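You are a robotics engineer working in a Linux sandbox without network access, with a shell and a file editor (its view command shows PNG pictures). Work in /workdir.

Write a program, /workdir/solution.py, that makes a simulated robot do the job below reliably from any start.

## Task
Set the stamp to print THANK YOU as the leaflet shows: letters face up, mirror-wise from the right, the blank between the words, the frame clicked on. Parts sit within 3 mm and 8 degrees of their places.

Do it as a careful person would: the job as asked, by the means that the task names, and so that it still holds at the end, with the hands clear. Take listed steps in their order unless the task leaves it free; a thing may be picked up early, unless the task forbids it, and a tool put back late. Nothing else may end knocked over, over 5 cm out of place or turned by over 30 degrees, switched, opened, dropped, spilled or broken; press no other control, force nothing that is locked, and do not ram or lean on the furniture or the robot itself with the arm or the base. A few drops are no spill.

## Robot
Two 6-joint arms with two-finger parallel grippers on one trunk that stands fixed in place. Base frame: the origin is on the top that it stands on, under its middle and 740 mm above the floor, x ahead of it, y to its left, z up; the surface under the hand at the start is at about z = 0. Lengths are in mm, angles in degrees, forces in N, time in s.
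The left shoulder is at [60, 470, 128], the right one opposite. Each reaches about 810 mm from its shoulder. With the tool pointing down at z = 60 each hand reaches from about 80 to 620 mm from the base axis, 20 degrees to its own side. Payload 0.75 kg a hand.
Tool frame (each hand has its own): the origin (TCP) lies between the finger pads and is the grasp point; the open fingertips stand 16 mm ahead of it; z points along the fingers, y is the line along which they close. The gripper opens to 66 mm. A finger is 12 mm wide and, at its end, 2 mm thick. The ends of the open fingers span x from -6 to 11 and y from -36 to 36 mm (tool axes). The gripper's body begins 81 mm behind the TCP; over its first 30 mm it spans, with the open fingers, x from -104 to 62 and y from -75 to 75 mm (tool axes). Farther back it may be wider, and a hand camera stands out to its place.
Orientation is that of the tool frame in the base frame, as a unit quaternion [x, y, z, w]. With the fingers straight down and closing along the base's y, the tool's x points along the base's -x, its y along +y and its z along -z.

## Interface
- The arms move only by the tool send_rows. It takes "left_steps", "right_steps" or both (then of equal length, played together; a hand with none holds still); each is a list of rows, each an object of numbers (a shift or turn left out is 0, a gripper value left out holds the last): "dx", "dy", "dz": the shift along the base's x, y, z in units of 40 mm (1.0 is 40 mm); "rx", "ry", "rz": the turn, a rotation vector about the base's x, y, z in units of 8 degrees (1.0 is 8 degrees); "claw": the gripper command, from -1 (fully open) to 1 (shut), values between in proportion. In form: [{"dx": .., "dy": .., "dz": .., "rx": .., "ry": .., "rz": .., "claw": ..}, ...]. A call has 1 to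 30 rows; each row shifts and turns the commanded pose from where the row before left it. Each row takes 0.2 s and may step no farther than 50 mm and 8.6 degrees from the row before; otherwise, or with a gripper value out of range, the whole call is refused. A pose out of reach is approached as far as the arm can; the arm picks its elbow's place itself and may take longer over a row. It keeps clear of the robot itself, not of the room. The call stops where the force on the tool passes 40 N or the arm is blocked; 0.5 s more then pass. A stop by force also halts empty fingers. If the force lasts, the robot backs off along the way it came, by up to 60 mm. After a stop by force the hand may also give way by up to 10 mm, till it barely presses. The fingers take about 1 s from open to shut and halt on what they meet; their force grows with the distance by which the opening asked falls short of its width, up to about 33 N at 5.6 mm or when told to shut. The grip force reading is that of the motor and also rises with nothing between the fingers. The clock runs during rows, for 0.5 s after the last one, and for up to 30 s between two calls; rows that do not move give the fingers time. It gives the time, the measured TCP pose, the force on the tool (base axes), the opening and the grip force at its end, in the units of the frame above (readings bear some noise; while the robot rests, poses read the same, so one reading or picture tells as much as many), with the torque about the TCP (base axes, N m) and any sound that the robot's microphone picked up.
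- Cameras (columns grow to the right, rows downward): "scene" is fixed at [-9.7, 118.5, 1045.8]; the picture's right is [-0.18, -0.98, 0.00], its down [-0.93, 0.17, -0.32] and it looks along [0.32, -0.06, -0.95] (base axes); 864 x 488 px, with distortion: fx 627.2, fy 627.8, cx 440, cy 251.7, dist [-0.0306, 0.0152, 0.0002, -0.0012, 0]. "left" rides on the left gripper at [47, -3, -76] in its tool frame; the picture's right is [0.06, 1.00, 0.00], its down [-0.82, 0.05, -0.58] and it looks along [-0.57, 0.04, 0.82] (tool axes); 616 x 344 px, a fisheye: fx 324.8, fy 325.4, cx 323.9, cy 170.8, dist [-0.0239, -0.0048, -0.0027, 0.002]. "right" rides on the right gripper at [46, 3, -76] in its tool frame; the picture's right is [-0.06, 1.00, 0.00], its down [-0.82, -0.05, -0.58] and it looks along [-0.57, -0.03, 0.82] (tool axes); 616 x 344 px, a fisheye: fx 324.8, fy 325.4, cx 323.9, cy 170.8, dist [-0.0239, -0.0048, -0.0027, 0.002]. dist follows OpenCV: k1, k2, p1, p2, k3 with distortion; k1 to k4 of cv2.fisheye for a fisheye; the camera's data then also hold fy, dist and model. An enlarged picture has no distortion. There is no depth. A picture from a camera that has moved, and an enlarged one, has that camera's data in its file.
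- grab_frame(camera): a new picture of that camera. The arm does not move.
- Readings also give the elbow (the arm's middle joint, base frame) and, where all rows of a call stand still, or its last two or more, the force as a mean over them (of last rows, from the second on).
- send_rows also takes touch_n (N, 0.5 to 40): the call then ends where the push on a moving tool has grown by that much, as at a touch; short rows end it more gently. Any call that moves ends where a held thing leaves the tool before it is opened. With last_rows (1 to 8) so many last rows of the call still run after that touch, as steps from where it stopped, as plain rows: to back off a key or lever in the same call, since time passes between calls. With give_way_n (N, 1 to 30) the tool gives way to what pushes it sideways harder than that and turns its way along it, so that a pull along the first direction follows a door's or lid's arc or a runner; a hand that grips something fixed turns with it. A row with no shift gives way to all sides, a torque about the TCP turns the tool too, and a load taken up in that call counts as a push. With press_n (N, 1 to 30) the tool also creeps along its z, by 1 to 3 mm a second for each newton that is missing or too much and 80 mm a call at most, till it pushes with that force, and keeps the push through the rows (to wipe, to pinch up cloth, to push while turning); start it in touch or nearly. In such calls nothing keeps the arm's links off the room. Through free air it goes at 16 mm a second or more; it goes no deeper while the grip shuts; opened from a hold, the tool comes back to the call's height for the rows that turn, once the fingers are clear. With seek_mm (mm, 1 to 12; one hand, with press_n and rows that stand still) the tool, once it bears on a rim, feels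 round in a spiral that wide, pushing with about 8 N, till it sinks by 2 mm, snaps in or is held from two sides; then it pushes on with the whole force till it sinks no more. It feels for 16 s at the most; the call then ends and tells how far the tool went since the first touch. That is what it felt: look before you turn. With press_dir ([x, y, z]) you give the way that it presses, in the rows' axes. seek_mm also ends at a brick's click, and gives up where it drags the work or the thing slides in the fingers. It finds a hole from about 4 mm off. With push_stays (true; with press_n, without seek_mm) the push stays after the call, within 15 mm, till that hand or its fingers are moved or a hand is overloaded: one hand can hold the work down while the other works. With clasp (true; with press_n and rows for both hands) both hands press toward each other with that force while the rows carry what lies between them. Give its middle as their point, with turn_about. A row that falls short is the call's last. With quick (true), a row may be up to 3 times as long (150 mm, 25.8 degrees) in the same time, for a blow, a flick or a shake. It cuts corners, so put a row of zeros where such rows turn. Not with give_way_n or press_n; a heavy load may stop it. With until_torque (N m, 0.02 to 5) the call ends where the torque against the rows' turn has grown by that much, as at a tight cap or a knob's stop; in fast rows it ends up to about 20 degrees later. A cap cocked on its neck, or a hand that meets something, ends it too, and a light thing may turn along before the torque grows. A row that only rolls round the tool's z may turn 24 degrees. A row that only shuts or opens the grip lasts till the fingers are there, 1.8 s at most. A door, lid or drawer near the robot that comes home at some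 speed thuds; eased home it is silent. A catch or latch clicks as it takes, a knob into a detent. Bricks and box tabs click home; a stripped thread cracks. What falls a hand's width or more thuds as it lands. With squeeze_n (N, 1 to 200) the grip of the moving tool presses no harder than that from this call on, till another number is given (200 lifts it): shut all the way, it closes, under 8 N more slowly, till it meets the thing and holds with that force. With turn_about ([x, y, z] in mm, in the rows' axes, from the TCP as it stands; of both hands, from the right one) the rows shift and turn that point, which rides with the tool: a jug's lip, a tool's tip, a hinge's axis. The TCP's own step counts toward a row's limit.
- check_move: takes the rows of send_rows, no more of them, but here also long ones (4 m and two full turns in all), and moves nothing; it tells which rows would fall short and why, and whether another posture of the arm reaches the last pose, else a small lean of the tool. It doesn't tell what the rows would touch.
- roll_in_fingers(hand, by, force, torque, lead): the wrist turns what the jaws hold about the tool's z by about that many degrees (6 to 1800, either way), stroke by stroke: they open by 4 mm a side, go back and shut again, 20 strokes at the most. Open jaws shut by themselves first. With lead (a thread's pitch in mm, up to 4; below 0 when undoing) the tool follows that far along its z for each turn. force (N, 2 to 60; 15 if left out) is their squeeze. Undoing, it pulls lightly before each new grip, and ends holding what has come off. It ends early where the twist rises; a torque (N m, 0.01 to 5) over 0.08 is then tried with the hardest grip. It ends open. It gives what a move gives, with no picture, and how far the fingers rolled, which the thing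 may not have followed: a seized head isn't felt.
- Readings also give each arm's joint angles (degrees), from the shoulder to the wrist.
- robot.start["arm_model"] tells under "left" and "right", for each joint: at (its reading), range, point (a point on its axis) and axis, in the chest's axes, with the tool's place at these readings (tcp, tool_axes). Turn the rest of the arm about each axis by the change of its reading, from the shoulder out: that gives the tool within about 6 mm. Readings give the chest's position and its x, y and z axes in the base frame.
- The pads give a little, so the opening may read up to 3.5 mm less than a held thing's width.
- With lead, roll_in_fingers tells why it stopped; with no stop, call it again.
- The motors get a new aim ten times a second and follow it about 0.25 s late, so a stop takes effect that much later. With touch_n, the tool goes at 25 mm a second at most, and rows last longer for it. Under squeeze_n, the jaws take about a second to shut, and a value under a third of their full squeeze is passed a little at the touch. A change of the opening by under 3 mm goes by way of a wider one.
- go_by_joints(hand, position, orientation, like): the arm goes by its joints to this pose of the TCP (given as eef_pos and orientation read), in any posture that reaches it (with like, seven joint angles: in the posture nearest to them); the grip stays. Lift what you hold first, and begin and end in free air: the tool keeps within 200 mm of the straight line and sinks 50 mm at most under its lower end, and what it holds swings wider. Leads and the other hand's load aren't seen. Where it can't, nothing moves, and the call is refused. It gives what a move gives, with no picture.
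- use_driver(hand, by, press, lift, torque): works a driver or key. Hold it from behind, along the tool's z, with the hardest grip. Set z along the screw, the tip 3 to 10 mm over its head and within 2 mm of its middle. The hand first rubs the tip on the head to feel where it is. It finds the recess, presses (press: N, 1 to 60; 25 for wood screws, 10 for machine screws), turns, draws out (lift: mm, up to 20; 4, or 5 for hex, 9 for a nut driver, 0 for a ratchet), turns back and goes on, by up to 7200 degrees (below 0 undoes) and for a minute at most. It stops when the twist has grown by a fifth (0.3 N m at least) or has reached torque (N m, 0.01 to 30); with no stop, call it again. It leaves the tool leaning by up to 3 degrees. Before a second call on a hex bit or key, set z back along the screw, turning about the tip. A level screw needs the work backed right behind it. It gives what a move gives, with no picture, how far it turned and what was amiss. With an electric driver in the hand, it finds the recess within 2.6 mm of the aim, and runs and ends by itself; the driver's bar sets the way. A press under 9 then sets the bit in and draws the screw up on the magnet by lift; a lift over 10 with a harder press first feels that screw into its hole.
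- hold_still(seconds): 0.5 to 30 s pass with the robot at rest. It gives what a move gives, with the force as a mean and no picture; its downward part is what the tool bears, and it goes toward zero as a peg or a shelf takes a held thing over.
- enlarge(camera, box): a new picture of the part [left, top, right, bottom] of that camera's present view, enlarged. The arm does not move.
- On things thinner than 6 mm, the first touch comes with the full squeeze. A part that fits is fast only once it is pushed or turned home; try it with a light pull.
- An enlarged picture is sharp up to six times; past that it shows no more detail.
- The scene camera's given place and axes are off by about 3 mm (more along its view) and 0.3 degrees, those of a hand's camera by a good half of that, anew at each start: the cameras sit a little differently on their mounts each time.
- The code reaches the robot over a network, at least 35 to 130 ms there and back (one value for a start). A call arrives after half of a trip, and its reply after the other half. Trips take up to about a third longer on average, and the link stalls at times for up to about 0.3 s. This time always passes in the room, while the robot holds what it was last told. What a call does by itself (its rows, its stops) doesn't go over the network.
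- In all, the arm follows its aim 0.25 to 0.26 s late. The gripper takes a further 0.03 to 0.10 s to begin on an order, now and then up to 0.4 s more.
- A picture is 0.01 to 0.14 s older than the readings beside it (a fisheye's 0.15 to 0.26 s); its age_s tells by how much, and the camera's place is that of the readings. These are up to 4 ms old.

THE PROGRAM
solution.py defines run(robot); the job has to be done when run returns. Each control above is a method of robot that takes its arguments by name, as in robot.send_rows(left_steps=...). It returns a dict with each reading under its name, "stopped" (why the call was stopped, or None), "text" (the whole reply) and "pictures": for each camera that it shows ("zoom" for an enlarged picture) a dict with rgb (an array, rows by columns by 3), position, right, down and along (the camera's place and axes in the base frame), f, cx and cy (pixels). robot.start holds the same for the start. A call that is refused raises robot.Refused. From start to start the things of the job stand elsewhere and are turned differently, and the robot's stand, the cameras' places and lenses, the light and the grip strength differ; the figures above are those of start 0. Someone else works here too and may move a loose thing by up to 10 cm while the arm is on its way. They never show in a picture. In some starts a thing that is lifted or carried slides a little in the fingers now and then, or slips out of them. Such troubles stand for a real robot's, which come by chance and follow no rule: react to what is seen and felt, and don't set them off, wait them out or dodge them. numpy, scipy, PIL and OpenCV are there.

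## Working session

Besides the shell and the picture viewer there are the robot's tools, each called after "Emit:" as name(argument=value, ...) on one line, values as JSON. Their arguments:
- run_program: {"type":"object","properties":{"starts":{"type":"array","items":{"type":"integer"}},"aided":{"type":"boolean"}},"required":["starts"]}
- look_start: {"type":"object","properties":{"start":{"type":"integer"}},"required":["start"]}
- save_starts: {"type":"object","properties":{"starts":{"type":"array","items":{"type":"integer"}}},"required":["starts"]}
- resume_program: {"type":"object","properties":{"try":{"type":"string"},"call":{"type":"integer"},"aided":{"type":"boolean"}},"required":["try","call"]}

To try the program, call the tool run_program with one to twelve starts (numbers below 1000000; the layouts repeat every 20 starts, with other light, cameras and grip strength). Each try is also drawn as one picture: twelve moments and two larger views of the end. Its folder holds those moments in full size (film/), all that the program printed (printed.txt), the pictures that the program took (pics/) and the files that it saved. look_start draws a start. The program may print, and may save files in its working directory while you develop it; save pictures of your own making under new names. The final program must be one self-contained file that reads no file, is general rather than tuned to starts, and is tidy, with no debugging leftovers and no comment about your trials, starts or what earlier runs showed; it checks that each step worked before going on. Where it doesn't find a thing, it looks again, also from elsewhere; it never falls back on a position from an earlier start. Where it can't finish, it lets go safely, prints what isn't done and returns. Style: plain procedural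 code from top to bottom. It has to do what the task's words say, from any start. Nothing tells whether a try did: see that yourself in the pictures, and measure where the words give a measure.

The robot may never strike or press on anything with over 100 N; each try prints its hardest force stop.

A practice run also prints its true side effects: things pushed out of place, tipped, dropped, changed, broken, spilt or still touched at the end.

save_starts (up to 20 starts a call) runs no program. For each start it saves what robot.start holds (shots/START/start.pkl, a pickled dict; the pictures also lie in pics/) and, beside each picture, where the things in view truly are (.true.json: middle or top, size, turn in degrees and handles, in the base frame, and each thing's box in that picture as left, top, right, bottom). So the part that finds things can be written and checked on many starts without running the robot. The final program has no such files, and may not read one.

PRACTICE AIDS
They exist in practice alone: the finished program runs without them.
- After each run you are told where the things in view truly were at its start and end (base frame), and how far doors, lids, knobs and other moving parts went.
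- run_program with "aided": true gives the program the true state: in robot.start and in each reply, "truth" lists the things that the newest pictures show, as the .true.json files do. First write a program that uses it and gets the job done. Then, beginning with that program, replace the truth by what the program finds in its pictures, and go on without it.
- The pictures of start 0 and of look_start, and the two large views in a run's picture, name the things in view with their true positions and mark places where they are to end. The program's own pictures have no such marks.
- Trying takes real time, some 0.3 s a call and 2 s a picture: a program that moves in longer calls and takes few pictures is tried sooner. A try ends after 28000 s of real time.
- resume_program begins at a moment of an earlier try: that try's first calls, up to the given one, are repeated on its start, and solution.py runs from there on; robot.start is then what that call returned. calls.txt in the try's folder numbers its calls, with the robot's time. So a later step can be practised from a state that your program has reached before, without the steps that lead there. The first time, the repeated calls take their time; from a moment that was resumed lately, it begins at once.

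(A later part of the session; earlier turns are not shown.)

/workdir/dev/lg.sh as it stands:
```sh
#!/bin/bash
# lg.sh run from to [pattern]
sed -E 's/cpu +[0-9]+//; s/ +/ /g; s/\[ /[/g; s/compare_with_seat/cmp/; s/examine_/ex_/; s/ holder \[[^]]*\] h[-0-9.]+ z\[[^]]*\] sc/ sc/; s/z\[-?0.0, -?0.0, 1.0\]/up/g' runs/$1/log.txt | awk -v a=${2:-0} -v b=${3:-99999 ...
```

Emit:
run_program(starts=[28,29,30,31,32,33,34,35,36,37,38,39], aided=true)

```text
start 28: the program ran to its end; ended at 418 s after 231 calls; force stops 0; side effects: none; picture: runs/013_start28/film.png
truly, at the start (base frame, mm): letter holder middle [203.0, -56.0, 24.0], turned -148.0 degrees; letter t block middle [447.0, -195.0, 24.0], turned -158.0 degrees; letter h block middle [222.0, 180.0, 24.0], turned -144.0 degrees; letter a block middle [423.0, -328.0, 24.0], turned 152.0 degrees; letter n block middle [306.0, 316.0, 15.0], turned 166.0 degrees; letter k block middle [382.0, -365.0, 15.0], turned 139.0 degrees; blank spacer block middle [74.0, 206.0, 13.0], turned -26.0 degrees; letter y block middle [355.0, 145.0, 24.0], turned -58.0 degrees; letter o block middle [418.0, -260.0, 24.0], turned -162.0 degrees; letter u block middle [443.0, 188.0, 24.0], turned 125.0 degrees; retaining frame middle [385.0, -25.0, 20.0], turned -90.0 degrees; letter s block middle [275.0, 235.0, 24.0], turned -99.0 degrees; stamp project board middle [340.0, -25.0, 9.0], turned -90.0 degrees; letter l block middle [340.0, -235.0, 24.0], turned 94.0 degrees; letter e block middle [275.0, -285.0, 24.0], turned -84.0 degrees; stamp leaflet middle [623.0, 7.0, 133.0], turned -90.0 degrees
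truly, at the end (base frame, mm): letter holder middle [202.0, -56.0, 24.0], turned -147.0 degrees; letter t block middle [143.0, -103.0, 32.0], turned -147.0 degrees; letter h block middle [158.0, -93.0, 33.0], turned -147.0 degrees; letter a block middle [174.0, -83.0, 34.0], turned -147.0 degrees; letter n block middle [190.0, -73.0, 35.0], turned -148.0 degrees; letter k block middle [205.0, -63.0, 37.0], turned -147.0 degrees; blank spacer block middle [221.0, -53.0, 36.0], turned -148.0 degrees; letter y block middle [237.0, -42.0, 39.0], turned -147.0 degrees; letter o block middle [253.0, -32.0, 40.0], turned 33.0 degrees; letter u block middle [269.0, -23.0, 41.0], turned -147.0 degrees; retaining frame middle [206.0, -63.0, 37.0], turned 33.0 degrees; teal t-shirt middle [360.0, -528.0, 36.0], its own corners (two of the hem, then the upper outer ends) [[355.0, -449.0, 5.0], [363.0, -521.0, 5.0], [261.0, -577.0, 5.0], [436.0, -473.0, 5.0]], the middle of its top edge [336.0, -612.0, 9.0], 20% lying open; shirt basket middle [350.0, -525.0, 25.0], turned -180.0 degrees; letter e block middle [275.0, -285.0, 24.0], turned -84.0 degrees; letter s block middle [275.0, 235.0, 24.0], turned -99.0 degrees; letter l block middle [340.0, -235.0, 24.0], turned 94.0 degrees
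The stamp is set to THANK YOU and the frame is clicked on.
time 417.8 calls 231 cpu 90

start 29: the program ran to its end; ended at 544 s after 293 calls; force stops 0; side effects: none; picture: runs/013_start29/film.png
truly, at the start (base frame, mm): letter holder middle [282.0, -25.0, 25.0], turned -90.0 degrees; letter t block middle [431.0, 37.0, 24.0], turned -165.0 degrees; letter h block middle [379.0, 209.0, 24.0], turned -21.0 degrees; letter a block middle [154.0, -87.0, 15.0], turned 119.0 degrees; letter n block middle [210.0, 193.0, 15.0], turned 13.0 degrees; letter k block middle [450.0, -90.0, 24.0], turned 49.0 degrees; blank spacer block middle [413.0, 318.0, 13.0], turned 54.0 degrees; letter y block middle [156.0, 150.0, 15.0], turned 18.0 degrees; letter o block middle [114.0, -85.0, 15.0], turned -106.0 degrees; letter u block middle [209.0, 236.0, 15.0], turned -175.0 degrees; retaining frame middle [385.0, -25.0, 20.0], turned -90.0 degrees; letter s block middle [275.0, 235.0, 24.0], turned -99.0 degrees; stamp project board middle [340.0, -25.0, 9.0], turned -90.0 degrees; letter l block middle [340.0, -235.0, 24.0], turned 94.0 degrees; stamp leaflet middle [592.0, -60.0, 133.0], turned -92.0 degrees; letter e block middle [275.0, -285.0, 24.0], turned -84.0 degrees
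truly, at the end (base frame, mm): letter holder middle [282.0, -26.0, 25.0], turned -90.0 degrees; letter t block middle [290.0, -101.0, 38.0], turned -90.0 degrees; letter h block middle [290.0, -82.0, 38.0], turned -90.0 degrees; letter a block middle [290.0, -63.0, 38.0], turned -90.0 degrees; letter n block middle [290.0, -44.0, 38.0], turned -90.0 degrees; letter k block middle [290.0, -26.0, 38.0], turned -90.0 degrees; blank spacer block middle [290.0, -7.0, 36.0], turned 90.0 degrees; letter y block middle [290.0, 12.0, 38.0], turned -90.0 degrees; letter o block middle [290.0, 30.0, 38.0], turned -90.0 degrees; letter u block middle [290.0, 49.0, 38.0], turned -90.0 degrees; retaining frame middle [290.0, -26.0, 38.0], turned 90.0 degrees; teal t-shirt middle [360.0, -528.0, 36.0], its own corners (two of the hem, then the upper outer ends) [[355.0, -449.0, 5.0], [363.0, -521.0, 5.0], [261.0, -577.0, 5.0], [436.0, -473.0, 5.0]], the middle of its top edge [336.0, -612.0, 9.0], 20% lying open; shirt basket middle [350.0, -525.0, 25.0], turned -180.0 degrees; letter e block middle [275.0, -285.0, 24.0], turned -84.0 degrees; letter s block middle [275.0, 235.0, 24.0], turned -99.0 degrees; letter l block middle [340.0, -235.0, 24.0], turned 94.0 degrees
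The stamp is set to THANK YOU and the frame is clicked on.
time 544.3 calls 293 cpu 116

start 30: the program ran to its end; ended at 489 s after 268 calls; force stops 0; side effects: none; picture: runs/013_start30/film.png
truly, at the start (base frame, mm): letter holder middle [282.0, -25.0, 25.0], turned -90.0 degrees; letter t block middle [357.0, -371.0, 15.0], turned -127.0 degrees; letter h block middle [211.0, 39.0, 15.0], turned -172.0 degrees; letter a block middle [186.0, -149.0, 7.0], turned 84.0 degrees; letter n block middle [227.0, 171.0, 24.0], turned 143.0 degrees; letter k block middle [424.0, -286.0, 24.0], turned 101.0 degrees; blank spacer block middle [413.0, 126.0, 22.0], turned 173.0 degrees; letter y block middle [148.0, -20.0, 15.0], turned -93.0 degrees; letter o block middle [135.0, 53.0, 15.0], turned -165.0 degrees; letter u block middle [337.0, 301.0, 15.0], turned 75.0 degrees; retaining frame middle [385.0, -25.0, 20.0], turned -90.0 degrees; stamp project board middle [340.0, -25.0, 9.0], turned -90.0 degrees; letter s block middle [275.0, 235.0, 24.0], turned -99.0 degrees; letter l block middle [340.0, -235.0, 24.0], turned 94.0 degrees; stamp leaflet middle [607.0, -5.0, 133.0], turned -84.0 degrees; letter e block middle [275.0, -285.0, 24.0], turned -84.0 degrees
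truly, at the end (base frame, mm): letter holder middle [282.0, -25.0, 25.0], turned -90.0 degrees; letter t block middle [290.0, -100.0, 38.0], turned -90.0 degrees; letter h block middle [290.0, -81.0, 38.0], turned -90.0 degrees; letter a block middle [290.0, -62.0, 38.0], turned -90.0 degrees; letter n block middle [290.0, -44.0, 38.0], turned -90.0 degrees; letter k block middle [289.0, -25.0, 38.0], turned -90.0 degrees; blank spacer block middle [289.0, -6.0, 36.0], turned -90.0 degrees; letter y block middle [290.0, 13.0, 38.0], turned -91.0 degrees; letter o block middle [290.0, 32.0, 38.0], turned -89.0 degrees; letter u block middle [290.0, 51.0, 38.0], turned -89.0 degrees; retaining frame middle [290.0, -25.0, 38.0], turned -90.0 degrees; teal t-shirt middle [359.0, -528.0, 36.0], its own corners (two of the hem, then the upper outer ends) [[355.0, -449.0, 5.0], [363.0, -521.0, 5.0], [261.0, -577.0, 5.0], [436.0, -473.0, 5.0]], the middle of its top edge [336.0, -612.0, 9.0], 20% lying open; shirt basket middle [350.0, -525.0, 25.0], turned -180.0 degrees; letter e block middle [275.0, -285.0, 24.0], turned -84.0 degrees; letter s block middle [275.0, 235.0, 24.0], turned -99.0 degrees; letter l block middle [340.0, -235.0, 24.0], turned 94.0 degrees
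The stamp is set to THANK YOU and the frame is clicked on.
time 489.4 calls 268 cpu 103

start 31: the program ran to its end; ended at 470 s after 247 calls; force stops 0; side effects: none; picture: runs/013_start31/film.png
truly, at the start (base frame, mm): letter holder middle [283.0, -10.0, 25.0], turned -90.0 degrees; letter t block middle [451.0, 118.0, 24.0], turned -12.0 degrees; letter h block middle [426.0, 288.0, 24.0], turned -62.0 degrees; letter a block middle [135.0, 10.0, 15.0], turned 73.0 degrees; letter n block middle [392.0, 254.0, 24.0], turned 89.0 degrees; letter k block middle [115.0, -203.0, 15.0], turned 65.0 degrees; blank spacer block middle [199.0, 123.0, 7.0], turned 115.0 degrees; letter y block middle [244.0, -147.0, 24.0], turned 177.0 degrees; letter o block middle [190.0, 36.0, 7.0], turned 162.0 degrees; letter u block middle [432.0, 230.0, 24.0], turned -176.0 degrees; retaining frame middle [386.0, -11.0, 20.0], turned -90.0 degrees; stamp project board middle [341.0, -10.0, 9.0], turned -90.0 degrees; letter l block middle [340.0, -220.0, 24.0], turned 94.0 degrees; stamp leaflet middle [588.0, -72.0, 133.0], turned -91.0 degrees; letter s block middle [278.0, 250.0, 24.0], turned -99.0 degrees; letter e block middle [274.0, -270.0, 24.0], turned -84.0 degrees
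truly, at the end (base frame, mm): letter holder middle [283.0, -10.0, 25.0], turned -90.0 degrees; letter t block middle [290.0, -86.0, 38.0], turned -90.0 degrees; letter h block middle [290.0, -67.0, 38.0], turned -90.0 degrees; letter a block middle [291.0, -48.0, 38.0], turned -90.0 degrees; letter n block middle [290.0, -29.0, 38.0], turned 90.0 degrees; letter k block middle [290.0, -10.0, 38.0], turned -91.0 degrees; blank spacer block middle [291.0, 8.0, 36.0], turned -90.0 degrees; letter y block middle [291.0, 27.0, 38.0], turned -90.0 degrees; letter o block middle [291.0, 46.0, 38.0], turned -91.0 degrees; letter u block middle [291.0, 65.0, 38.0], turned -90.0 degrees; retaining frame middle [291.0, -10.0, 38.0], turned -90.0 degrees; teal t-shirt middle [360.0, -528.0, 36.0], its own corners (two of the hem, then the upper outer ends) [[355.0, -449.0, 5.0], [363.0, -521.0, 5.0], [261.0, -577.0, 5.0], [436.0, -473.0, 5.0]], the middle of its top edge [336.0, -612.0, 9.0], 20% lying open; shirt basket middle [350.0, -525.0, 25.0], turned -180.0 degrees; letter e block middle [274.0, -270.0, 24.0], turned -84.0 degrees; letter s block middle [278.0, 250.0, 24.0], turned -99.0 degrees; letter l block middle [340.0, -220.0, 24.0], turned 94.0 degrees
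The stamp is set to THANK YOU and the frame is clicked on.
time 470.4 calls 247 cpu 107

start 32: the program ran to its end; ended at 568 s after 316 calls; force stops 0; side effects: none; picture: runs/013_start32/film.png
truly, at the start (base frame, mm): letter holder middle [177.0, 2.0, 22.0], turned 132.0 degrees; letter t block middle [370.0, 138.0, 24.0], turned -9.0 degrees; letter h block middle [306.0, 183.0, 24.0], turned 36.0 degrees; letter a block middle [189.0, -334.0, 15.0], turned 29.0 degrees; letter n block middle [370.0, 274.0, 24.0], turned 118.0 degrees; letter k block middle [289.0, -323.0, 24.0], turned -172.0 degrees; blank spacer block middle [374.0, 338.0, 13.0], turned 104.0 degrees; letter y block middle [438.0, -54.0, 24.0], turned 14.0 degrees; letter o block middle [324.0, -21.0, 24.0], turned 12.0 degrees; letter u block middle [221.0, 229.0, 24.0], turned -92.0 degrees; retaining frame middle [385.0, -25.0, 20.0], turned -90.0 degrees; stamp project board middle [340.0, -25.0, 9.0], turned -90.0 degrees; letter l block middle [340.0, -235.0, 24.0], turned 94.0 degrees; letter s block middle [275.0, 235.0, 24.0], turned -99.0 degrees; letter e block middle [275.0, -285.0, 24.0], turned -84.0 degrees; stamp leaflet middle [593.0, -141.0, 133.0], turned -90.0 degrees
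truly, at the end (base frame, mm): letter holder middle [177.0, 3.0, 22.0], turned 132.0 degrees; letter t block middle [119.0, 53.0, 31.0], turned 132.0 degrees; letter h block middle [132.0, 39.0, 32.0], turned 132.0 degrees; letter a block middle [144.0, 25.0, 33.0], turned 132.0 degrees; letter n block middle [157.0, 11.0, 33.0], turned 133.0 degrees; letter k block middle [170.0, -3.0, 34.0], turned 132.0 degrees; blank spacer block middle [183.0, -17.0, 34.0], turned 132.0 degrees; letter y block middle [195.0, -31.0, 36.0], turned 132.0 degrees; letter o block middle [208.0, -44.0, 37.0], turned -48.0 degrees; letter u block middle [220.0, -58.0, 38.0], turned 132.0 degrees; retaining frame middle [170.0, -3.0, 35.0], turned -48.0 degrees; teal t-shirt middle [359.0, -528.0, 36.0], its own corners (two of the hem, then the upper outer ends) [[355.0, -449.0, 5.0], [363.0, -521.0, 5.0], [261.0, -577.0, 5.0], [436.0, -473.0, 5.0]], the middle of its top edge [336.0, -612.0, 9.0], 20% lying open; shirt basket middle [350.0, -525.0, 25.0], turned -180.0 degrees; letter e block middle [275.0, -285.0, 24.0], turned -84.0 degrees; letter s block middle [275.0, 235.0, 24.0], turned -99.0 degrees; letter l block middle [340.0, -235.0, 24.0], turned 94.0 degrees
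Looking again: the holder is not where it was
The stamp is set to THANK YOU and the frame is clicked on.
time 567.8 calls 316 cpu 137

start 33: the program ran to its end; ended at 657 s after 324 calls; force stops 0; side effects: none; picture: runs/013_start33/film.png
truly, at the start (base frame, mm): letter holder middle [239.0, -98.0, 25.0], turned -178.0 degrees; letter t block middle [399.0, -264.0, 24.0], turned 47.0 degrees; letter h block middle [89.0, 103.0, 15.0], turned -103.0 degrees; letter a block middle [412.0, -189.0, 24.0], turned 89.0 degrees; letter n block middle [361.0, 211.0, 24.0], turned -138.0 degrees; letter k block middle [195.0, -10.0, 7.0], turned -76.0 degrees; blank spacer block middle [149.0, 231.0, 13.0], turned -15.0 degrees; letter y block middle [445.0, 163.0, 24.0], turned -87.0 degrees; letter o block middle [435.0, -231.0, 24.0], turned 22.0 degrees; letter u block middle [304.0, 128.0, 24.0], turned 72.0 degrees; retaining frame middle [385.0, -25.0, 20.0], turned -90.0 degrees; letter l block middle [340.0, -235.0, 24.0], turned 94.0 degrees; stamp project board middle [340.0, -25.0, 9.0], turned -90.0 degrees; letter e block middle [275.0, -285.0, 24.0], turned -84.0 degrees; letter s block middle [275.0, 235.0, 24.0], turned -99.0 degrees; stamp leaflet middle [605.0, 90.0, 133.0], turned -97.0 degrees
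truly, at the end (base frame, mm): letter holder middle [235.0, -99.0, 25.0], turned -179.0 degrees; letter t block middle [161.0, -108.0, 38.0], turned -179.0 degrees; letter h block middle [179.0, -108.0, 38.0], turned -179.0 degrees; letter a block middle [198.0, -107.0, 38.0], turned -179.0 degrees; letter n block middle [217.0, -107.0, 38.0], turned -179.0 degrees; letter k block middle [235.0, -106.0, 38.0], turned -179.0 degrees; blank spacer block middle [255.0, -106.0, 36.0], turned -179.0 degrees; letter y block middle [273.0, -105.0, 38.0], turned -179.0 degrees; letter o block middle [292.0, -105.0, 38.0], turned 1.0 degrees; letter u block middle [311.0, -105.0, 38.0], turned -179.0 degrees; retaining frame middle [236.0, -107.0, 38.0], turned 1.0 degrees; teal t-shirt middle [360.0, -528.0, 36.0], its own corners (two of the hem, then the upper outer ends) [[355.0, -449.0, 5.0], [363.0, -521.0, 5.0], [261.0, -577.0, 5.0], [436.0, -473.0, 5.0]], the middle of its top edge [336.0, -612.0, 9.0], 20% lying open; shirt basket middle [350.0, -525.0, 25.0], turned -180.0 degrees; letter e block middle [275.0, -285.0, 24.0], turned -84.0 degrees; letter s block middle [275.0, 235.0, 24.0], turned -99.0 degrees; letter l block middle [340.0, -235.0, 24.0], turned 94.0 degrees
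Looking again: the blank is not where it was
The stamp is set to THANK YOU and the frame is clicked on.
time 657.0 calls 324 cpu 201

start 34: the program ran to its end; ended at 513 s after 286 calls; force stops 0; side effects: none; picture: runs/013_start34/film.png
truly, at the start (base frame, mm): letter holder middle [282.0, -25.0, 25.0], turned -90.0 degrees; letter t block middle [383.0, 118.0, 24.0], turned -64.0 degrees; letter h block middle [373.0, 305.0, 7.0], turned 23.0 degrees; letter a block middle [235.0, -296.0, 24.0], turned -9.0 degrees; letter n block middle [336.0, 234.0, 24.0], turned -64.0 degrees; letter k block middle [412.0, -235.0, 24.0], turned 158.0 degrees; blank spacer block middle [441.0, 141.0, 22.0], turned -73.0 degrees; letter y block middle [167.0, -9.0, 15.0], turned -102.0 degrees; letter o block middle [435.0, -127.0, 24.0], turned 158.0 degrees; letter u block middle [206.0, 174.0, 15.0], turned -113.0 degrees; retaining frame middle [385.0, -25.0, 20.0], turned -90.0 degrees; letter s block middle [275.0, 235.0, 24.0], turned -99.0 degrees; stamp project board middle [340.0, -25.0, 9.0], turned -90.0 degrees; letter l block middle [340.0, -235.0, 24.0], turned 94.0 degrees; letter e block middle [275.0, -285.0, 24.0], turned -84.0 degrees; stamp leaflet middle [599.0, -122.0, 133.0], turned -89.0 degrees
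truly, at the end (base frame, mm): letter holder middle [282.0, -25.0, 25.0], turned -90.0 degrees; letter t block middle [290.0, -100.0, 38.0], turned -90.0 degrees; letter h block middle [290.0, -82.0, 38.0], turned -90.0 degrees; letter a block middle [290.0, -62.0, 38.0], turned -90.0 degrees; letter n block middle [290.0, -44.0, 38.0], turned -90.0 degrees; letter k block middle [290.0, -25.0, 38.0], turned -90.0 degrees; blank spacer block middle [290.0, -6.0, 36.0], turned -90.0 degrees; letter y block middle [290.0, 13.0, 38.0], turned -90.0 degrees; letter o block middle [290.0, 31.0, 38.0], turned -90.0 degrees; letter u block middle [290.0, 50.0, 38.0], turned -90.0 degrees; retaining frame middle [290.0, -25.0, 38.0], turned -90.0 degrees; teal t-shirt middle [360.0, -528.0, 36.0], its own corners (two of the hem, then the upper outer ends) [[355.0, -449.0, 5.0], [363.0, -521.0, 5.0], [261.0, -577.0, 5.0], [436.0, -473.0, 5.0]], the middle of its top edge [336.0, -612.0, 9.0], 20% lying open; shirt basket middle [350.0, -525.0, 25.0], turned -180.0 degrees; letter e block middle [275.0, -285.0, 24.0], turned -84.0 degrees; letter s block middle [275.0, 235.0, 24.0], turned -99.0 degrees; letter l block middle [340.0, -235.0, 24.0], turned 94.0 degrees
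Looking again: the holder is not where it was
The stamp is set to THANK YOU and the frame is clicked on.
time 513.0 calls 286 cpu 109

start 35: the program ran to its end; ended at 530 s after 274 calls; force stops 0; side effects: none; picture: runs/013_start35/film.png
truly, at the start (base frame, mm): letter holder middle [213.0, 35.0, 24.0], turned 0.0 degrees; letter t block middle [392.0, 117.0, 24.0], turned 114.0 degrees; letter h block middle [267.0, -135.0, 24.0], turned -105.0 degrees; letter a block middle [221.0, -172.0, 24.0], turned 154.0 degrees; letter n block middle [437.0, 116.0, 24.0], turned 8.0 degrees; letter k block middle [413.0, -171.0, 24.0], turned 141.0 degrees; blank spacer block middle [405.0, 291.0, 22.0], turned 106.0 degrees; letter y block middle [256.0, -66.0, 24.0], turned 13.0 degrees; letter o block middle [174.0, -233.0, 10.0], turned -91.0 degrees; letter u block middle [432.0, -38.0, 24.0], turned 14.0 degrees; retaining frame middle [386.0, -17.0, 20.0], turned -91.0 degrees; letter l block middle [336.0, -226.0, 24.0], turned 93.0 degrees; letter s block middle [282.0, 246.0, 24.0], turned -100.0 degrees; letter e block middle [270.0, -274.0, 24.0], turned -85.0 degrees; stamp project board middle [341.0, -16.0, 9.0], turned -91.0 degrees; stamp leaflet middle [606.0, 60.0, 133.0], turned -83.0 degrees
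truly, at the end (base frame, mm): letter holder middle [185.0, -48.0, 23.0], turned -44.0 degrees; letter t block middle [243.0, -94.0, 39.0], turned -44.0 degrees; letter h block middle [229.0, -81.0, 38.0], turned -44.0 degrees; letter a block middle [216.0, -68.0, 37.0], turned -43.0 degrees; letter n block middle [202.0, -55.0, 36.0], turned -44.0 degrees; letter k block middle [189.0, -42.0, 35.0], turned -44.0 degrees; blank spacer block middle [176.0, -29.0, 33.0], turned -44.0 degrees; letter y block middle [162.0, -16.0, 34.0], turned -45.0 degrees; letter o block middle [149.0, -3.0, 33.0], turned -44.0 degrees; letter u block middle [135.0, 10.0, 32.0], turned -44.0 degrees; retaining frame middle [189.0, -42.0, 36.0], turned 136.0 degrees; teal t-shirt middle [360.0, -528.0, 36.0], its own corners (two of the hem, then the upper outer ends) [[355.0, -449.0, 5.0], [363.0, -521.0, 5.0], [261.0, -577.0, 5.0], [436.0, -473.0, 5.0]], the middle of its top edge [336.0, -612.0, 9.0], 20% lying open; shirt basket middle [350.0, -525.0, 25.0], turned -180.0 degrees; letter e block middle [271.0, -274.0, 24.0], turned -85.0 degrees; letter s block middle [282.0, 246.0, 24.0], turned -100.0 degrees; letter l block middle [337.0, -226.0, 24.0], turned 93.0 degrees
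Looking again: the holder is not where it was
The stamp is set to THANK YOU and the frame is clicked on.
time 529.5 calls 274 cpu 117

start 36: the program ran to its end; ended at 593 s after 302 calls; force stops 0; side effects: none; picture: runs/013_start36/film.png
truly, at the start (base frame, mm): letter holder middle [216.0, -32.0, 25.0], turned -6.0 degrees; letter t block middle [179.0, -122.0, 15.0], turned -145.0 degrees; letter h block middle [255.0, 90.0, 24.0], turned 175.0 degrees; letter a block middle [447.0, -90.0, 24.0], turned -52.0 degrees; letter n block middle [268.0, 280.0, 24.0], turned -115.0 degrees; letter k block middle [378.0, -309.0, 24.0], turned -84.0 degrees; blank spacer block middle [445.0, 52.0, 22.0], turned -77.0 degrees; letter y block middle [393.0, 221.0, 24.0], turned 99.0 degrees; letter o block middle [261.0, -373.0, 15.0], turned 79.0 degrees; letter u block middle [373.0, 160.0, 24.0], turned -21.0 degrees; retaining frame middle [385.0, -25.0, 20.0], turned -90.0 degrees; letter l block middle [340.0, -235.0, 24.0], turned 94.0 degrees; stamp project board middle [340.0, -25.0, 9.0], turned -90.0 degrees; letter s block middle [275.0, 235.0, 24.0], turned -99.0 degrees; letter e block middle [275.0, -285.0, 24.0], turned -84.0 degrees; stamp leaflet middle [614.0, -31.0, 133.0], turned -94.0 degrees
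truly, at the end (base frame, mm): letter holder middle [215.0, -30.0, 25.0], turned -7.0 degrees; letter t block middle [289.0, -30.0, 43.0], turned -7.0 degrees; letter h block middle [270.0, -28.0, 42.0], turned -7.0 degrees; letter a block middle [252.0, -26.0, 40.0], turned -7.0 degrees; letter n block middle [233.0, -24.0, 39.0], turned 174.0 degrees; letter k block middle [214.0, -22.0, 37.0], turned -6.0 degrees; blank spacer block middle [196.0, -20.0, 34.0], turned -6.0 degrees; letter y block middle [177.0, -18.0, 34.0], turned -6.0 degrees; letter o block middle [159.0, -16.0, 33.0], turned 174.0 degrees; letter u block middle [141.0, -14.0, 31.0], turned -7.0 degrees; retaining frame middle [215.0, -22.0, 38.0], turned 173.0 degrees; teal t-shirt middle [360.0, -528.0, 36.0], its own corners (two of the hem, then the upper outer ends) [[355.0, -449.0, 5.0], [363.0, -521.0, 5.0], [261.0, -577.0, 5.0], [436.0, -473.0, 5.0]], the middle of its top edge [336.0, -612.0, 9.0], 20% lying open; shirt basket middle [350.0, -525.0, 25.0], turned -180.0 degrees; letter e block middle [275.0, -285.0, 24.0], turned -84.0 degrees; letter l block middle [340.0, -235.0, 24.0], turned 94.0 degrees; letter s block middle [275.0, 235.0, 24.0], turned -99.0 degrees
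Looking again: the holder is not where it was
Looking again: the holder is not where it was
The stamp is set to THANK YOU and the frame is clicked on.
time 593.0 calls 302 cpu 178

start 37: the program ran to its end; ended at 511 s after 288 calls; force stops 0; side effects: none; picture: runs/013_start37/film.png
truly, at the start (base frame, mm): letter holder middle [269.0, -118.0, 25.0], turned -96.0 degrees; letter t block middle [190.0, -169.0, 15.0], turned 161.0 degrees; letter h block middle [227.0, 162.0, 24.0], turned 19.0 degrees; letter a block middle [437.0, -247.0, 24.0], turned 123.0 degrees; letter n block middle [428.0, 217.0, 24.0], turned -74.0 degrees; letter k block middle [229.0, 20.0, 24.0], turned -115.0 degrees; blank spacer block middle [339.0, 347.0, 13.0], turned 173.0 degrees; letter y block middle [425.0, 133.0, 24.0], turned -79.0 degrees; letter o block middle [236.0, -333.0, 24.0], turned -44.0 degrees; letter u block middle [457.0, -60.0, 24.0], turned 46.0 degrees; retaining frame middle [385.0, -34.0, 20.0], turned -90.0 degrees; stamp project board middle [340.0, -35.0, 9.0], turned -90.0 degrees; letter s block middle [272.0, 225.0, 24.0], turned -99.0 degrees; letter l block middle [341.0, -245.0, 24.0], turned 94.0 degrees; letter e block middle [277.0, -295.0, 24.0], turned -84.0 degrees; stamp leaflet middle [623.0, -37.0, 133.0], turned -88.0 degrees
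truly, at the end (base frame, mm): letter holder middle [269.0, -118.0, 25.0], turned -96.0 degrees; letter t block middle [268.0, -194.0, 38.0], turned -96.0 degrees; letter h block middle [270.0, -176.0, 38.0], turned -96.0 degrees; letter a block middle [272.0, -157.0, 38.0], turned -96.0 degrees; letter n block middle [275.0, -138.0, 38.0], turned -96.0 degrees; letter k block middle [277.0, -119.0, 38.0], turned -96.0 degrees; blank spacer block middle [279.0, -101.0, 36.0], turned -96.0 degrees; letter y block middle [281.0, -82.0, 38.0], turned -96.0 degrees; letter o block middle [283.0, -63.0, 38.0], turned 84.0 degrees; letter u block middle [285.0, -44.0, 38.0], turned -96.0 degrees; retaining frame middle [277.0, -119.0, 38.0], turned -97.0 degrees; teal t-shirt middle [360.0, -528.0, 36.0], its own corners (two of the hem, then the upper outer ends) [[355.0, -449.0, 5.0], [363.0, -521.0, 5.0], [261.0, -577.0, 5.0], [436.0, -473.0, 5.0]], the middle of its top edge [336.0, -612.0, 9.0], 20% lying open; shirt basket middle [350.0, -525.0, 25.0], turned -180.0 degrees; letter e block middle [277.0, -295.0, 24.0], turned -84.0 degrees; letter l block middle [341.0, -245.0, 24.0], turned 94.0 degrees; letter s block middle [272.0, 225.0, 24.0], turned -99.0 degrees
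The stamp is set to THANK YOU and the frame is clicked on.
time 510.5 calls 288 cpu 119

start 38: the program ran to its end; ended at 808 s after 308 calls; force stops 0; side effects: none; picture: runs/013_start38/film.png
truly, at the start (base frame, mm): letter holder middle [217.0, -21.0, 25.0], turned -123.0 degrees; letter t block middle [207.0, -322.0, 15.0], turned -98.0 degrees; letter h block middle [434.0, 28.0, 24.0], turned -109.0 degrees; letter a block middle [286.0, -367.0, 7.0], turned -1.0 degrees; letter n block middle [432.0, 98.0, 24.0], turned 166.0 degrees; letter k block middle [95.0, -146.0, 15.0], turned -138.0 degrees; blank spacer block middle [338.0, 349.0, 13.0], turned -96.0 degrees; letter y block middle [190.0, 138.0, 15.0], turned -90.0 degrees; letter o block middle [274.0, -234.0, 24.0], turned 133.0 degrees; letter u block middle [393.0, 141.0, 24.0], turned -154.0 degrees; retaining frame middle [385.0, -25.0, 20.0], turned -90.0 degrees; letter s block middle [275.0, 235.0, 24.0], turned -99.0 degrees; letter l block middle [340.0, -235.0, 24.0], turned 94.0 degrees; stamp project board middle [340.0, -25.0, 9.0], turned -90.0 degrees; letter e block middle [275.0, -285.0, 24.0], turned -84.0 degrees; stamp leaflet middle [615.0, -91.0, 133.0], turned -87.0 degrees
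truly, at the end (base frame, mm): letter holder middle [216.0, -20.0, 25.0], turned -123.0 degrees; letter t block middle [180.0, -88.0, 33.0], turned -123.0 degrees; letter h block middle [190.0, -72.0, 35.0], turned -123.0 degrees; letter a block middle [200.0, -57.0, 36.0], turned -123.0 degrees; letter n block middle [432.0, 98.0, 24.0], turned 166.0 degrees; letter k block middle [95.0, -146.0, 15.0], turned -138.0 degrees; blank spacer block middle [338.0, 349.0, 13.0], turned -96.0 degrees; letter y block middle [190.0, 138.0, 15.0], turned -90.0 degrees; letter o block middle [274.0, -234.0, 24.0], turned 133.0 degrees; letter u block middle [393.0, 141.0, 24.0], turned -154.0 degrees; retaining frame middle [385.0, -25.0, 20.0], turned -90.0 degrees; stamp project board middle [340.0, -25.0, 9.0], turned -90.0 degrees; letter l block middle [340.0, -235.0, 24.0], turned 94.0 degrees; letter e block middle [275.0, -285.0, 24.0], turned -84.0 degrees; letter s block middle [275.0, 235.0, 24.0], turned -99.0 degrees; stamp leaflet middle [615.0, -91.0, 133.0], turned -87.0 degrees
Looking again: the A is not where it was
Looking again: the A is not where it was
Traceback (most recent call last):
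  File "solution.py", line 1915, in run
    try: _run(Recorder(robot))
         ~~~~^^^^^^^^^^^^^^^^^
  File "solution.py", line 1803, in run
    next_step(job)
    ~~~~~~~~~^^^^^
  File "solution.py", line 1911, in next_step
    if DEV.t>LIMIT: raise SystemError('time limit')
                    ^^^^^^^^^^^^^^^^^^^^^^^^^^^^^^^
SystemError: time limit

time 807.7 calls 308 cpu 377

start 39: the program ran to its end; ended at 749 s after 354 calls; force stops 0; side effects: none; picture: runs/013_start39/film.png
truly, at the start (base frame, mm): letter holder middle [282.0, -25.0, 25.0], turned -90.0 degrees; letter t block middle [208.0, -47.0, 15.0], turned 168.0 degrees; letter h block middle [125.0, 220.0, 15.0], turned 159.0 degrees; letter a block middle [375.0, -171.0, 24.0], turned -48.0 degrees; letter n block middle [196.0, 133.0, 7.0], turned -112.0 degrees; letter k block middle [434.0, 27.0, 24.0], turned 152.0 degrees; blank spacer block middle [418.0, 305.0, 7.0], turned -124.0 degrees; letter y block middle [427.0, 245.0, 24.0], turned 13.0 degrees; letter o block middle [451.0, -146.0, 24.0], turned 57.0 degrees; letter u block middle [338.0, 321.0, 15.0], turned 99.0 degrees; retaining frame middle [385.0, -25.0, 20.0], turned -90.0 degrees; letter s block middle [275.0, 235.0, 24.0], turned -99.0 degrees; stamp project board middle [340.0, -25.0, 9.0], turned -90.0 degrees; letter l block middle [340.0, -235.0, 24.0], turned 94.0 degrees; letter e block middle [275.0, -285.0, 24.0], turned -84.0 degrees; stamp leaflet middle [609.0, -29.0, 133.0], turned -87.0 degrees
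truly, at the end (base frame, mm): letter holder middle [281.0, -25.0, 25.0], turned -90.0 degrees; letter t block middle [290.0, -100.0, 38.0], turned -90.0 degrees; letter h block middle [289.0, -81.0, 38.0], turned -90.0 degrees; letter a block middle [289.0, -62.0, 38.0], turned -90.0 degrees; letter n block middle [290.0, -44.0, 38.0], turned -90.0 degrees; letter k block middle [289.0, -25.0, 38.0], turned -90.0 degrees; blank spacer block middle [289.0, -6.0, 36.0], turned 90.0 degrees; letter y block middle [289.0, 13.0, 38.0], turned -90.0 degrees; letter o block middle [289.0, 32.0, 38.0], turned 90.0 degrees; letter u block middle [289.0, 50.0, 38.0], turned -90.0 degrees; retaining frame middle [289.0, -25.0, 38.0], turned -90.0 degrees; teal t-shirt middle [359.0, -528.0, 36.0], its own corners (two of the hem, then the upper outer ends) [[355.0, -449.0, 5.0], [363.0, -521.0, 5.0], [261.0, -577.0, 5.0], [436.0, -473.0, 5.0]], the middle of its top edge [336.0, -612.0, 9.0], 20% lying open; shirt basket middle [350.0, -525.0, 25.0], turned -180.0 degrees; letter e block middle [275.0, -285.0, 24.0], turned -84.0 degrees; letter s block middle [275.0, 235.0, 24.0], turned -99.0 degrees; letter l block middle [340.0, -235.0, 24.0], turned 94.0 degrees
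The stamp is set to THANK YOU and the frame is clicked on.
time 748.5 calls 354 cpu 209
```

```bash
cd /workdir; cp -r dev/src dev/src_v5; bash dev/lg.sh 013_start38 0 999 | grep -v -E 'approach|cmp|insert' | cut -c1-170 | head -130
```

```text
[6 3.8s ] survey 
[23 3.8s ] holder [220.2 -19.1 35.2] h-123.4 z[-0.01, -0.0, 1.0]
[23 3.8s ] frame frame [381.2 -19.2 23.4] h-90.0 up cl0.00 sc0.00
[23 3.8s ] None [43.7 36.9 0. ] h41.2 up cl0.00 sc0.70
[23 3.8s ] None [292.1 -349.8 7.2] h-73.2 z[-0.68, -0.73, 0.0] cl0.00 sc0.85
[23 3.8s ] calibrate_arm right
[25 61.5s ] = calibrate_arm bias [0.2 0.8 -0.9 0.7 1.5 1.2] mount [46.6 2.6 -79.1]
[25 61.5s ] calibrate_arm left
[29 69.9s ] = calibrate_arm bias [2. -0.7 1.1 -4.3 -0.7 4.3] mount [45.5 -1.8 -76.5]
[29 69.9s ] move_on T [203.6 -316.1 0. ] h-98.9 up cl1.00 sc1.10
[29 69.9s ] = plan_move right cost 11 seat True grip [3. 0. 32.2] h180.0 z[0.0, 0.0, -1.0] tool [203.1 -319.1 32.2] h81.1 z[-0.0, -0.0, -1.0] -> [177.1 -84.5 54.7] h56.6 
[33 79.8s ] = ex_block T [207.2 -317.9 2.1] h-97.7 z[-0.01, 0.01, 1.0] cl1.00 sc1.12 bias [0.2 0.8 -0.9 0.7 1.5 1.2]
[35 84.0s ] = grasp True open 14.2 held [0.7 -0.1 0.1 0.2 -0. -0. ]
[50 109.2s ] = confirm_seat [-0.2 0.4 -0.3 0.6 1.1 0.2] seated ('T',) sc [0.61, 0.7, 0.89]
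[50 109.2s ] move_on H [430.4 33.8 9. ] h-109.4 up cl1.00 sc1.15
[50 109.2s ] = plan_move left cost 33 seat True grip [-1.5 0. 32.8] h180.0 z[0.41, 0.0, -0.91] tool [430.9 35.3 41.8] h70.6 z[-0.14, -0.38, -0.91] -> [184.4 -63.2 52.7] h
[55 123.7s ] = ex_block H [429.3 32.5 9.2] h-109.9 up cl1.00 sc1.23 bias [1.8 -0.9 1.7 -4.4 -1.2 3.9]
[58 130.4s ] = grasp True open 14.0 held [-0.7 -0.2 -0.7 0.3 -0.2 -0.2]
[78 156.5s ] = confirm_seat [-0.5 -0. 0.1 0.4 -0.2 0.1] seated ('T', 'H') sc [0.86, 0.86, 0.88]
[78 156.5s ] inspect None [292.1 -349.8 7.2] h-73.2 z[-0.68, -0.73, 0.0] cl0.00 sc0.85
[82 165.1s ] = ex_block A [293.9 -352.7 7.4] h-70.6 z[-0.69, -0.73, 0.01] cl1.00 sc1.16 bias [-0.1 0.6 -0.6 1.5 1.6 1. ]
[82 165.1s ] move_on A [293.9 -352.7 7.4] h-70.6 z[-0.69, -0.73, 0.01] cl1.00 sc1.16
[82 165.1s ] = plan_move right cost 39 seat False grip [-14.5 0. 26.5] h180.0 z[1.0, 0.0, -0.0] tool [275.7 -371.8 22.1] h46.7 z[0.0, -0.01, -1.0] -> [184.6 -202.9 21.7] 
[85 186.3s ] = ex_block None bias [-0.1 0.6 -0.6 1.5 1.6 1. ]
[85 186.3s ] MISHAP the A is not where it was
[85 186.3s ] recover 
[88 194.2s ] survey 
[105 194.2s ] holder [217.6 -19. 35.5] h-123.2 z[-0.1, -0.01, 0.99]
[105 194.2s ] frame frame [381.2 -19.2 23.4] h-90.0 up cl0.00 sc0.00
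[105 194.2s ] None [44.2 37. 0. ] h36.4 up cl0.00 sc0.71
[105 194.2s ] None [220.3 -353.3 7.2] h-58.2 z[-0.53, -0.85, 0.0] cl0.00 sc0.93
[105 194.2s ] inspect None [220.3 -353.3 7.2] h-58.2 z[-0.53, -0.85, 0.0] cl0.00 sc0.93
[107 237.2s ] = ex_block None bias [-0.1 0.6 -0.6 1.5 1.6 1. ]
[107 237.2s ] inspect blank [334.7 355.5 0. ] h83.7 up cl0.62 sc0.81
[111 246.6s ] = ex_block blank [337. 353.4 -1.8] h81.9 up cl1.00 sc0.85 bias [1.8 -0.3 0.2 -4.7 0.3 3.6]
[111 246.6s ] inspect None [44.2 37. 0. ] h36.4 up cl0.00 sc0.71
[113 253.5s ] = ex_block None bias [1.8 -0.3 0.2 -4.7 0.3 3.6]
[113 253.5s ] search_further [array([340. , -341.7, 0. ])]
[113 253.5s ] survey_again 
[117 266.5s ] survey 
[132 266.5s ] holder [217.6 -19. 35.5] h-123.2 z[-0.1, -0.01, 0.99]
[132 266.5s ] frame frame [381.2 -19.2 23.4] h-90.0 up cl0.00 sc0.00
[132 266.5s ] None [352.7 226.9 21.6] h123.3 z[0.82, 0.54, -0.19] cl0.00 sc0.77
[132 266.5s ] None [367. -197.7 21.6] h-121.2 z[-0.84, 0.51, -0.19] cl0.00 sc0.87
[132 266.5s ] None [373.2 -64. 47.7] h1.4 z[0.32, -0.46, -0.83] cl0.00 sc0.70
[132 266.5s ] None [366.8 -82.1 72.2] h0.1 z[-0.26, -0.27, 0.93] cl0.00 sc0.82
[134 316.9s ] = search_further 
[134 316.9s ] inspect None [367. -197.7 21.6] h-121.2 z[-0.84, 0.51, -0.19] cl0.00 sc0.87
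[136 320.1s ] = ex_block None bias [-0.1 0.6 -0.6 1.5 1.6 1. ]
[136 320.1s ] inspect blank [393.9 41.6 -26.4] h-83.9 z[-0.23, -0.39, 0.89] cl0.63 sc0.86
[138 327.2s ] = ex_block None bias [-0.1 0.6 -0.6 1.5 1.6 1. ]
[138 327.2s ] inspect None [366.8 -82.1 72.2] h0.1 z[-0.26, -0.27, 0.93] cl0.00 sc0.82
[140 333.8s ] = ex_block L [366.1 -98.4 80.5] h180.0 z[-0.22, -0.32, 0.92] cl0.18 sc0.74 bias [-0.1 0.6 -0.6 1.5 1.6 1. ]
[140 333.8s ] inspect None [352.7 226.9 21.6] h123.3 z[0.82, 0.54, -0.19] cl0.00 sc0.77
[144 346.0s ] = ex_block None bias [1.8 -0.3 0.2 -4.7 0.3 3.6]
[144 346.0s ] inspect None [373.2 -64. 47.7] h1.4 z[0.32, -0.46, -0.83] cl0.00 sc0.70
[148 357.6s ] = ex_block None bias [-0.1 0.6 -0.6 1.5 1.6 1. ]
[148 357.6s ] inspect U [389.6 147. 9. ] h-154.0 up cl1.00 sc1.16
[152 369.8s ] = ex_block U [390.5 146.2 10.1] h-154.4 z[-0.0, -0.01, 1.0] cl1.00 sc1.12 bias [1.7 -0.1 0.3 -4.3 0.2 3.5]
[152 369.8s ] inspect O [270.2 -228.2 9. ] h133.0 up cl1.00 sc1.15
[156 376.6s ] = ex_block O [269.8 -228.4 9.3] h134.4 up cl1.00 sc1.13 bias [-0.3 0.7 -0.6 1.8 1.5 0.8]
[156 376.6s ] inspect N [428.5 104. 9. ] h-14.1 up cl1.00 sc1.15
[160 383.8s ] = ex_block N [429.3 103. 9.4] h-14.9 z[0.0, -0.01, 1.0] cl1.00 sc1.25 bias [1.6 -0.2 0.5 -4.2 0.1 3.5]
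[160 383.8s ] inspect S [271.6 241.3 9. ] h-99.1 up cl1.00 sc1.14
[162 386.4s ] = ex_block S [272.2 241. 8.6] h-99.7 z[0.0, -0.01, 1.0] cl1.00 sc1.12 bias [1.6 -0.2 0.5 -4.1 0. 3.5]
[162 386.4s ] inspect L [336.2 -229.2 9. ] h94.0 up cl1.00 sc1.12
[166 392.8s ] = ex_block L [336.3 -229.3 8.4] h94.2 up cl1.00 sc1.11 bias [-0.3 0.6 -0.6 1.8 1.6 0.8]
[166 392.8s ] search_further [array([340. , -341.7, 0. ])]
[168 395.2s ] = search_further 
[168 395.2s ] inspect None [478.5 -197.8 12.6] h115.3 z[0.89, 0.42, -0.19] cl0.00 sc0.74
[170 407.1s ] = ex_block None bias [-0.3 0.6 -0.6 1.8 1.6 0.8]
[170 407.1s ] search_further [array([220. , -341.7, 0. ])]
[172 411.2s ] = search_further 
[172 411.2s ] inspect None [220. -355. 7.2] h-128.4 z[-0.53, -0.85, 0.0] cl0.00 sc0.92
[175 423.4s ] = ex_block None bias [-0.3 0.6 -0.6 1.8 1.6 0.8]
[175 423.4s ] search_further [array([340., -205., 0.])]
[177 429.7s ] = search_further 
[177 429.7s ] inspect None [174.6 -14.3 44.8] h-154.6 z[0.06, -0.01, 1.0] cl0.00 sc0.85
[179 454.1s ] = ex_block None bias [-0.3 0.6 -0.6 1.8 1.6 0.8]
[179 454.1s ] inspect None [374.6 -115.2 61.9] h-179.9 z[0.12, 0.4, -0.91] cl0.00 sc0.79
[183 464.3s ] = ex_block None bias [1.6 -0.2 0.5 -4.1 0. 3.5]
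[183 464.3s ] inspect K [381.5 11.5 9.6] h82.0 z[-0.1, 0.32, 0.94] cl0.25 sc0.76
[185 467.3s ] = ex_block None [379.9 36.6 8.5] h88.8 z[0.04, 0.08, 1.0] cl0.00 sc0.66 bias [1.6 -0.2 0.5 -4.1 0. 3.5]
[185 467.3s ] inspect None [332.4 348.3 7.2] h105.4 z[-0.0, 1.0, 0.0] cl0.00 sc0.74
[187 472.1s ] = ex_block blank [333.2 349.6 -0.1] h82.3 z[0.01, 0.01, 1.0] cl1.00 sc0.78 bias [1.7 -0.3 0.6 -4.2 -0.1 3.2]
[187 472.1s ] inspect None [191.4 -46. 70.9] h-154.4 z[-0.24, 0.37, -0.9] cl0.00 sc0.74
[189 479.4s ] = ex_block None bias [1.7 -0.3 0.6 -4.2 -0.1 3.2]
[189 479.4s ] inspect E [374.1 37.7 35.3] h-71.6 z[0.15, -0.99, 0.06] cl0.36 sc0.73
[193 491.2s ] = ex_block A [377.7 36.7 5.9] h-89.1 z[0.01, -0.08, 1.0] cl0.29 sc0.70 bias [-0.3 0.6 -0.6 1.8 1.6 0.8]
[193 491.2s ] move_on A [377.7 36.7 5.9] h-89.1 z[0.01, -0.08, 1.0] cl0.29 sc0.70
[193 491.2s ] = plan_move left cost 34 seat True grip [-0.1 0. 36.6] h180.0 z[0.21, 0.0, -0.98] tool [378.1 33.7 42.4] h91.0 z[-0.01, -0.12, -0.99] -> [197.2 -50.2 57.9] 
[197 503.4s ] = ex_block None [380.7 53.2 10.9] h-91.2 z[0.01, -0.1, 0.99] cl0.00 sc0.76 bias [1.7 -0.3 0.6 -4.2 -0.1 3.2]
[197 503.4s ] inspect None [56.9 227.8 12.6] h24.3 z[0.4, -0.89, -0.19] cl0.00 sc0.69
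[199 512.5s ] = ex_block None bias [1.7 -0.3 0.6 -4.2 -0.1 3.2]
[199 512.5s ] move_on None [380.7 53.2 10.9] h-91.2 z[0.01, -0.1, 0.99] cl0.00 sc0.76
[199 512.5s ] = plan_move left cost 18 seat False grip [-4.1 0. 31.8] h-0.0 z[0.1, -0.0, -0.99] tool [381.2 54.1 43. ] h-91.1 z[-0.02, -0.0, -1.0] -> [150.8 71.4 31.8] h-
[202 529.5s ] = ex_block L [384.5 45.7 8.3] h177.9 z[-0.07, 0.07, 1.0] cl0.20 sc0.72 bias [1.7 -0.3 0.6 -4.2 -0.1 3.2]
[202 529.5s ] inspect L [336.6 -229.8 9. ] h94.1 up cl1.00 sc1.18
[206 540.3s ] = ex_block L [336.4 -229.4 8.6] h94.1 up cl1.00 sc1.11 bias [-0.3 0.5 -0.6 1.9 1.6 0.7]
[206 540.3s ] search_further [array([220., -205., 0.])]
[208 542.9s ] = search_further 
[208 542.9s ] inspect None [219.6 -354.2 7.2] h-93.9 z[-0.53, -0.85, 0.0] cl0.00 sc0.82
[210 558.1s ] = ex_block None bias [-0.3 0.5 -0.6 1.9 1.6 0.7]
[210 558.1s ] inspect None [393.6 -389.6 12.6] h61.6 z[0.86, -0.47, -0.19] cl0.00 sc0.74
[212 564.2s ] = ex_block None bias [-0.3 0.5 -0.6 1.9 1.6 0.7]
[212 564.2s ] inspect None [375.3 -379.7 12.6] h61.8 z[0.86, -0.46, -0.19] cl0.00 sc0.73
[214 568.1s ] = ex_block None bias [-0.3 0.5 -0.6 1.9 1.6 0.7]
[214 568.1s ] inspect None [357.6 -370. 12.6] h61.6 z[0.86, -0.47, -0.19] cl0.00 sc0.72
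[216 572.8s ] = ex_block None bias [-0.3 0.5 -0.6 1.9 1.6 0.7]
[216 572.8s ] search_further [array([460. , -341.7, 0. ])]
[218 577.6s ] = search_further 
[218 577.6s ] inspect None [376. -48.5 40.5] h29.9 z[0.34, -0.7, 0.63] cl0.00 sc0.92
[220 601.2s ] = ex_block None [378.3 -76.4 52.9] h0.1 z[-0.02, -0.03, -1.0] cl0.00 sc0.68 bias [-0.3 0.5 -0.6 1.9 1.6 0.7]
[220 601.2s ] inspect None [214.6 234.7 12.6] h-150.0 z[-0.49, 0.85, -0.19] cl0.00 sc0.83
[224 611.9s ] = ex_block None bias [1.7 -0.3 0.6 -4.2 -0.1 3.2]
[224 611.9s ] inspect None [189.2 278.7 12.6] h-149.0 z[-0.5, 0.84, -0.19] cl0.00 sc0.83
[226 616.6s ] = ex_block None bias [1.7 -0.3 0.6 -4.2 -0.1 3.2]
[226 616.6s ] inspect None [266.1 144.8 21.6] h-149.5 z[-0.5, 0.85, -0.19] cl0.00 sc0.82
[228 619.5s ] = ex_block None bias [1.7 -0.3 0.6 -4.2 -0.1 3.2]
[228 619.5s ] inspect None [243.8 183.3 21.6] h-149.4 z[-0.5, 0.84, -0.19] cl0.00 sc0.82
[230 622.0s ] = ex_block None bias [1.7 -0.3 0.6 -4.2 -0.1 3.2]
[230 622.0s ] inspect None [385. -105.9 28.6] h-179.9 z[-0.32, 0.79, -0.52] cl0.00 sc0.80
[232 627.3s ] = ex_block None bias [1.7 -0.3 0.6 -4.2 -0.1 3.2]
[232 627.3s ] inspect None [342.6 13.2 21.6] h-149.6 z[-0.5, 0.85, -0.19] cl0.00 sc0.80
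[234 631.6s ] = ex_block None bias [1.7 -0.3 0.6 -4.2 -0.1 3.2]
[234 631.6s ] inspect None [222.8 -355.9 7.2] h-139.6 z[-0.53, -0.85, 0.0] cl0.00 sc0.79
[238 641.5s ] = ex_block A [221.8 -356.2 8.1] h-49.1 z[-0.53, -0.85, 0.0] cl1.00 sc0.96 bias [-0.3 0.4 -0.4 1.9 1.4 0.8]
[238 641.5s ] move_on A [221.8 -356.2 8.1] h-49.1 z[-0.53, -0.85, 0.0] cl1.00 sc0.96
[238 641.5s ] = plan_move right cost 43 seat False grip [-14.7 0. 24.9] h0.0 z[0.99, 0.0, 0.1] tool [208.6 -377.4 22.9] h58.1 z[-0.05, -0.09, -0.99] -> [252.7 -135. 30.9]
[241 661.4s ] = ex_block A [222.1 -354.2 7.2] h-133.5 z[-0.54, -0.84, 0.02] cl1.00 sc0.93 bias [-0.4 0.2 -0.2 1.9 0.9 1. ]
```

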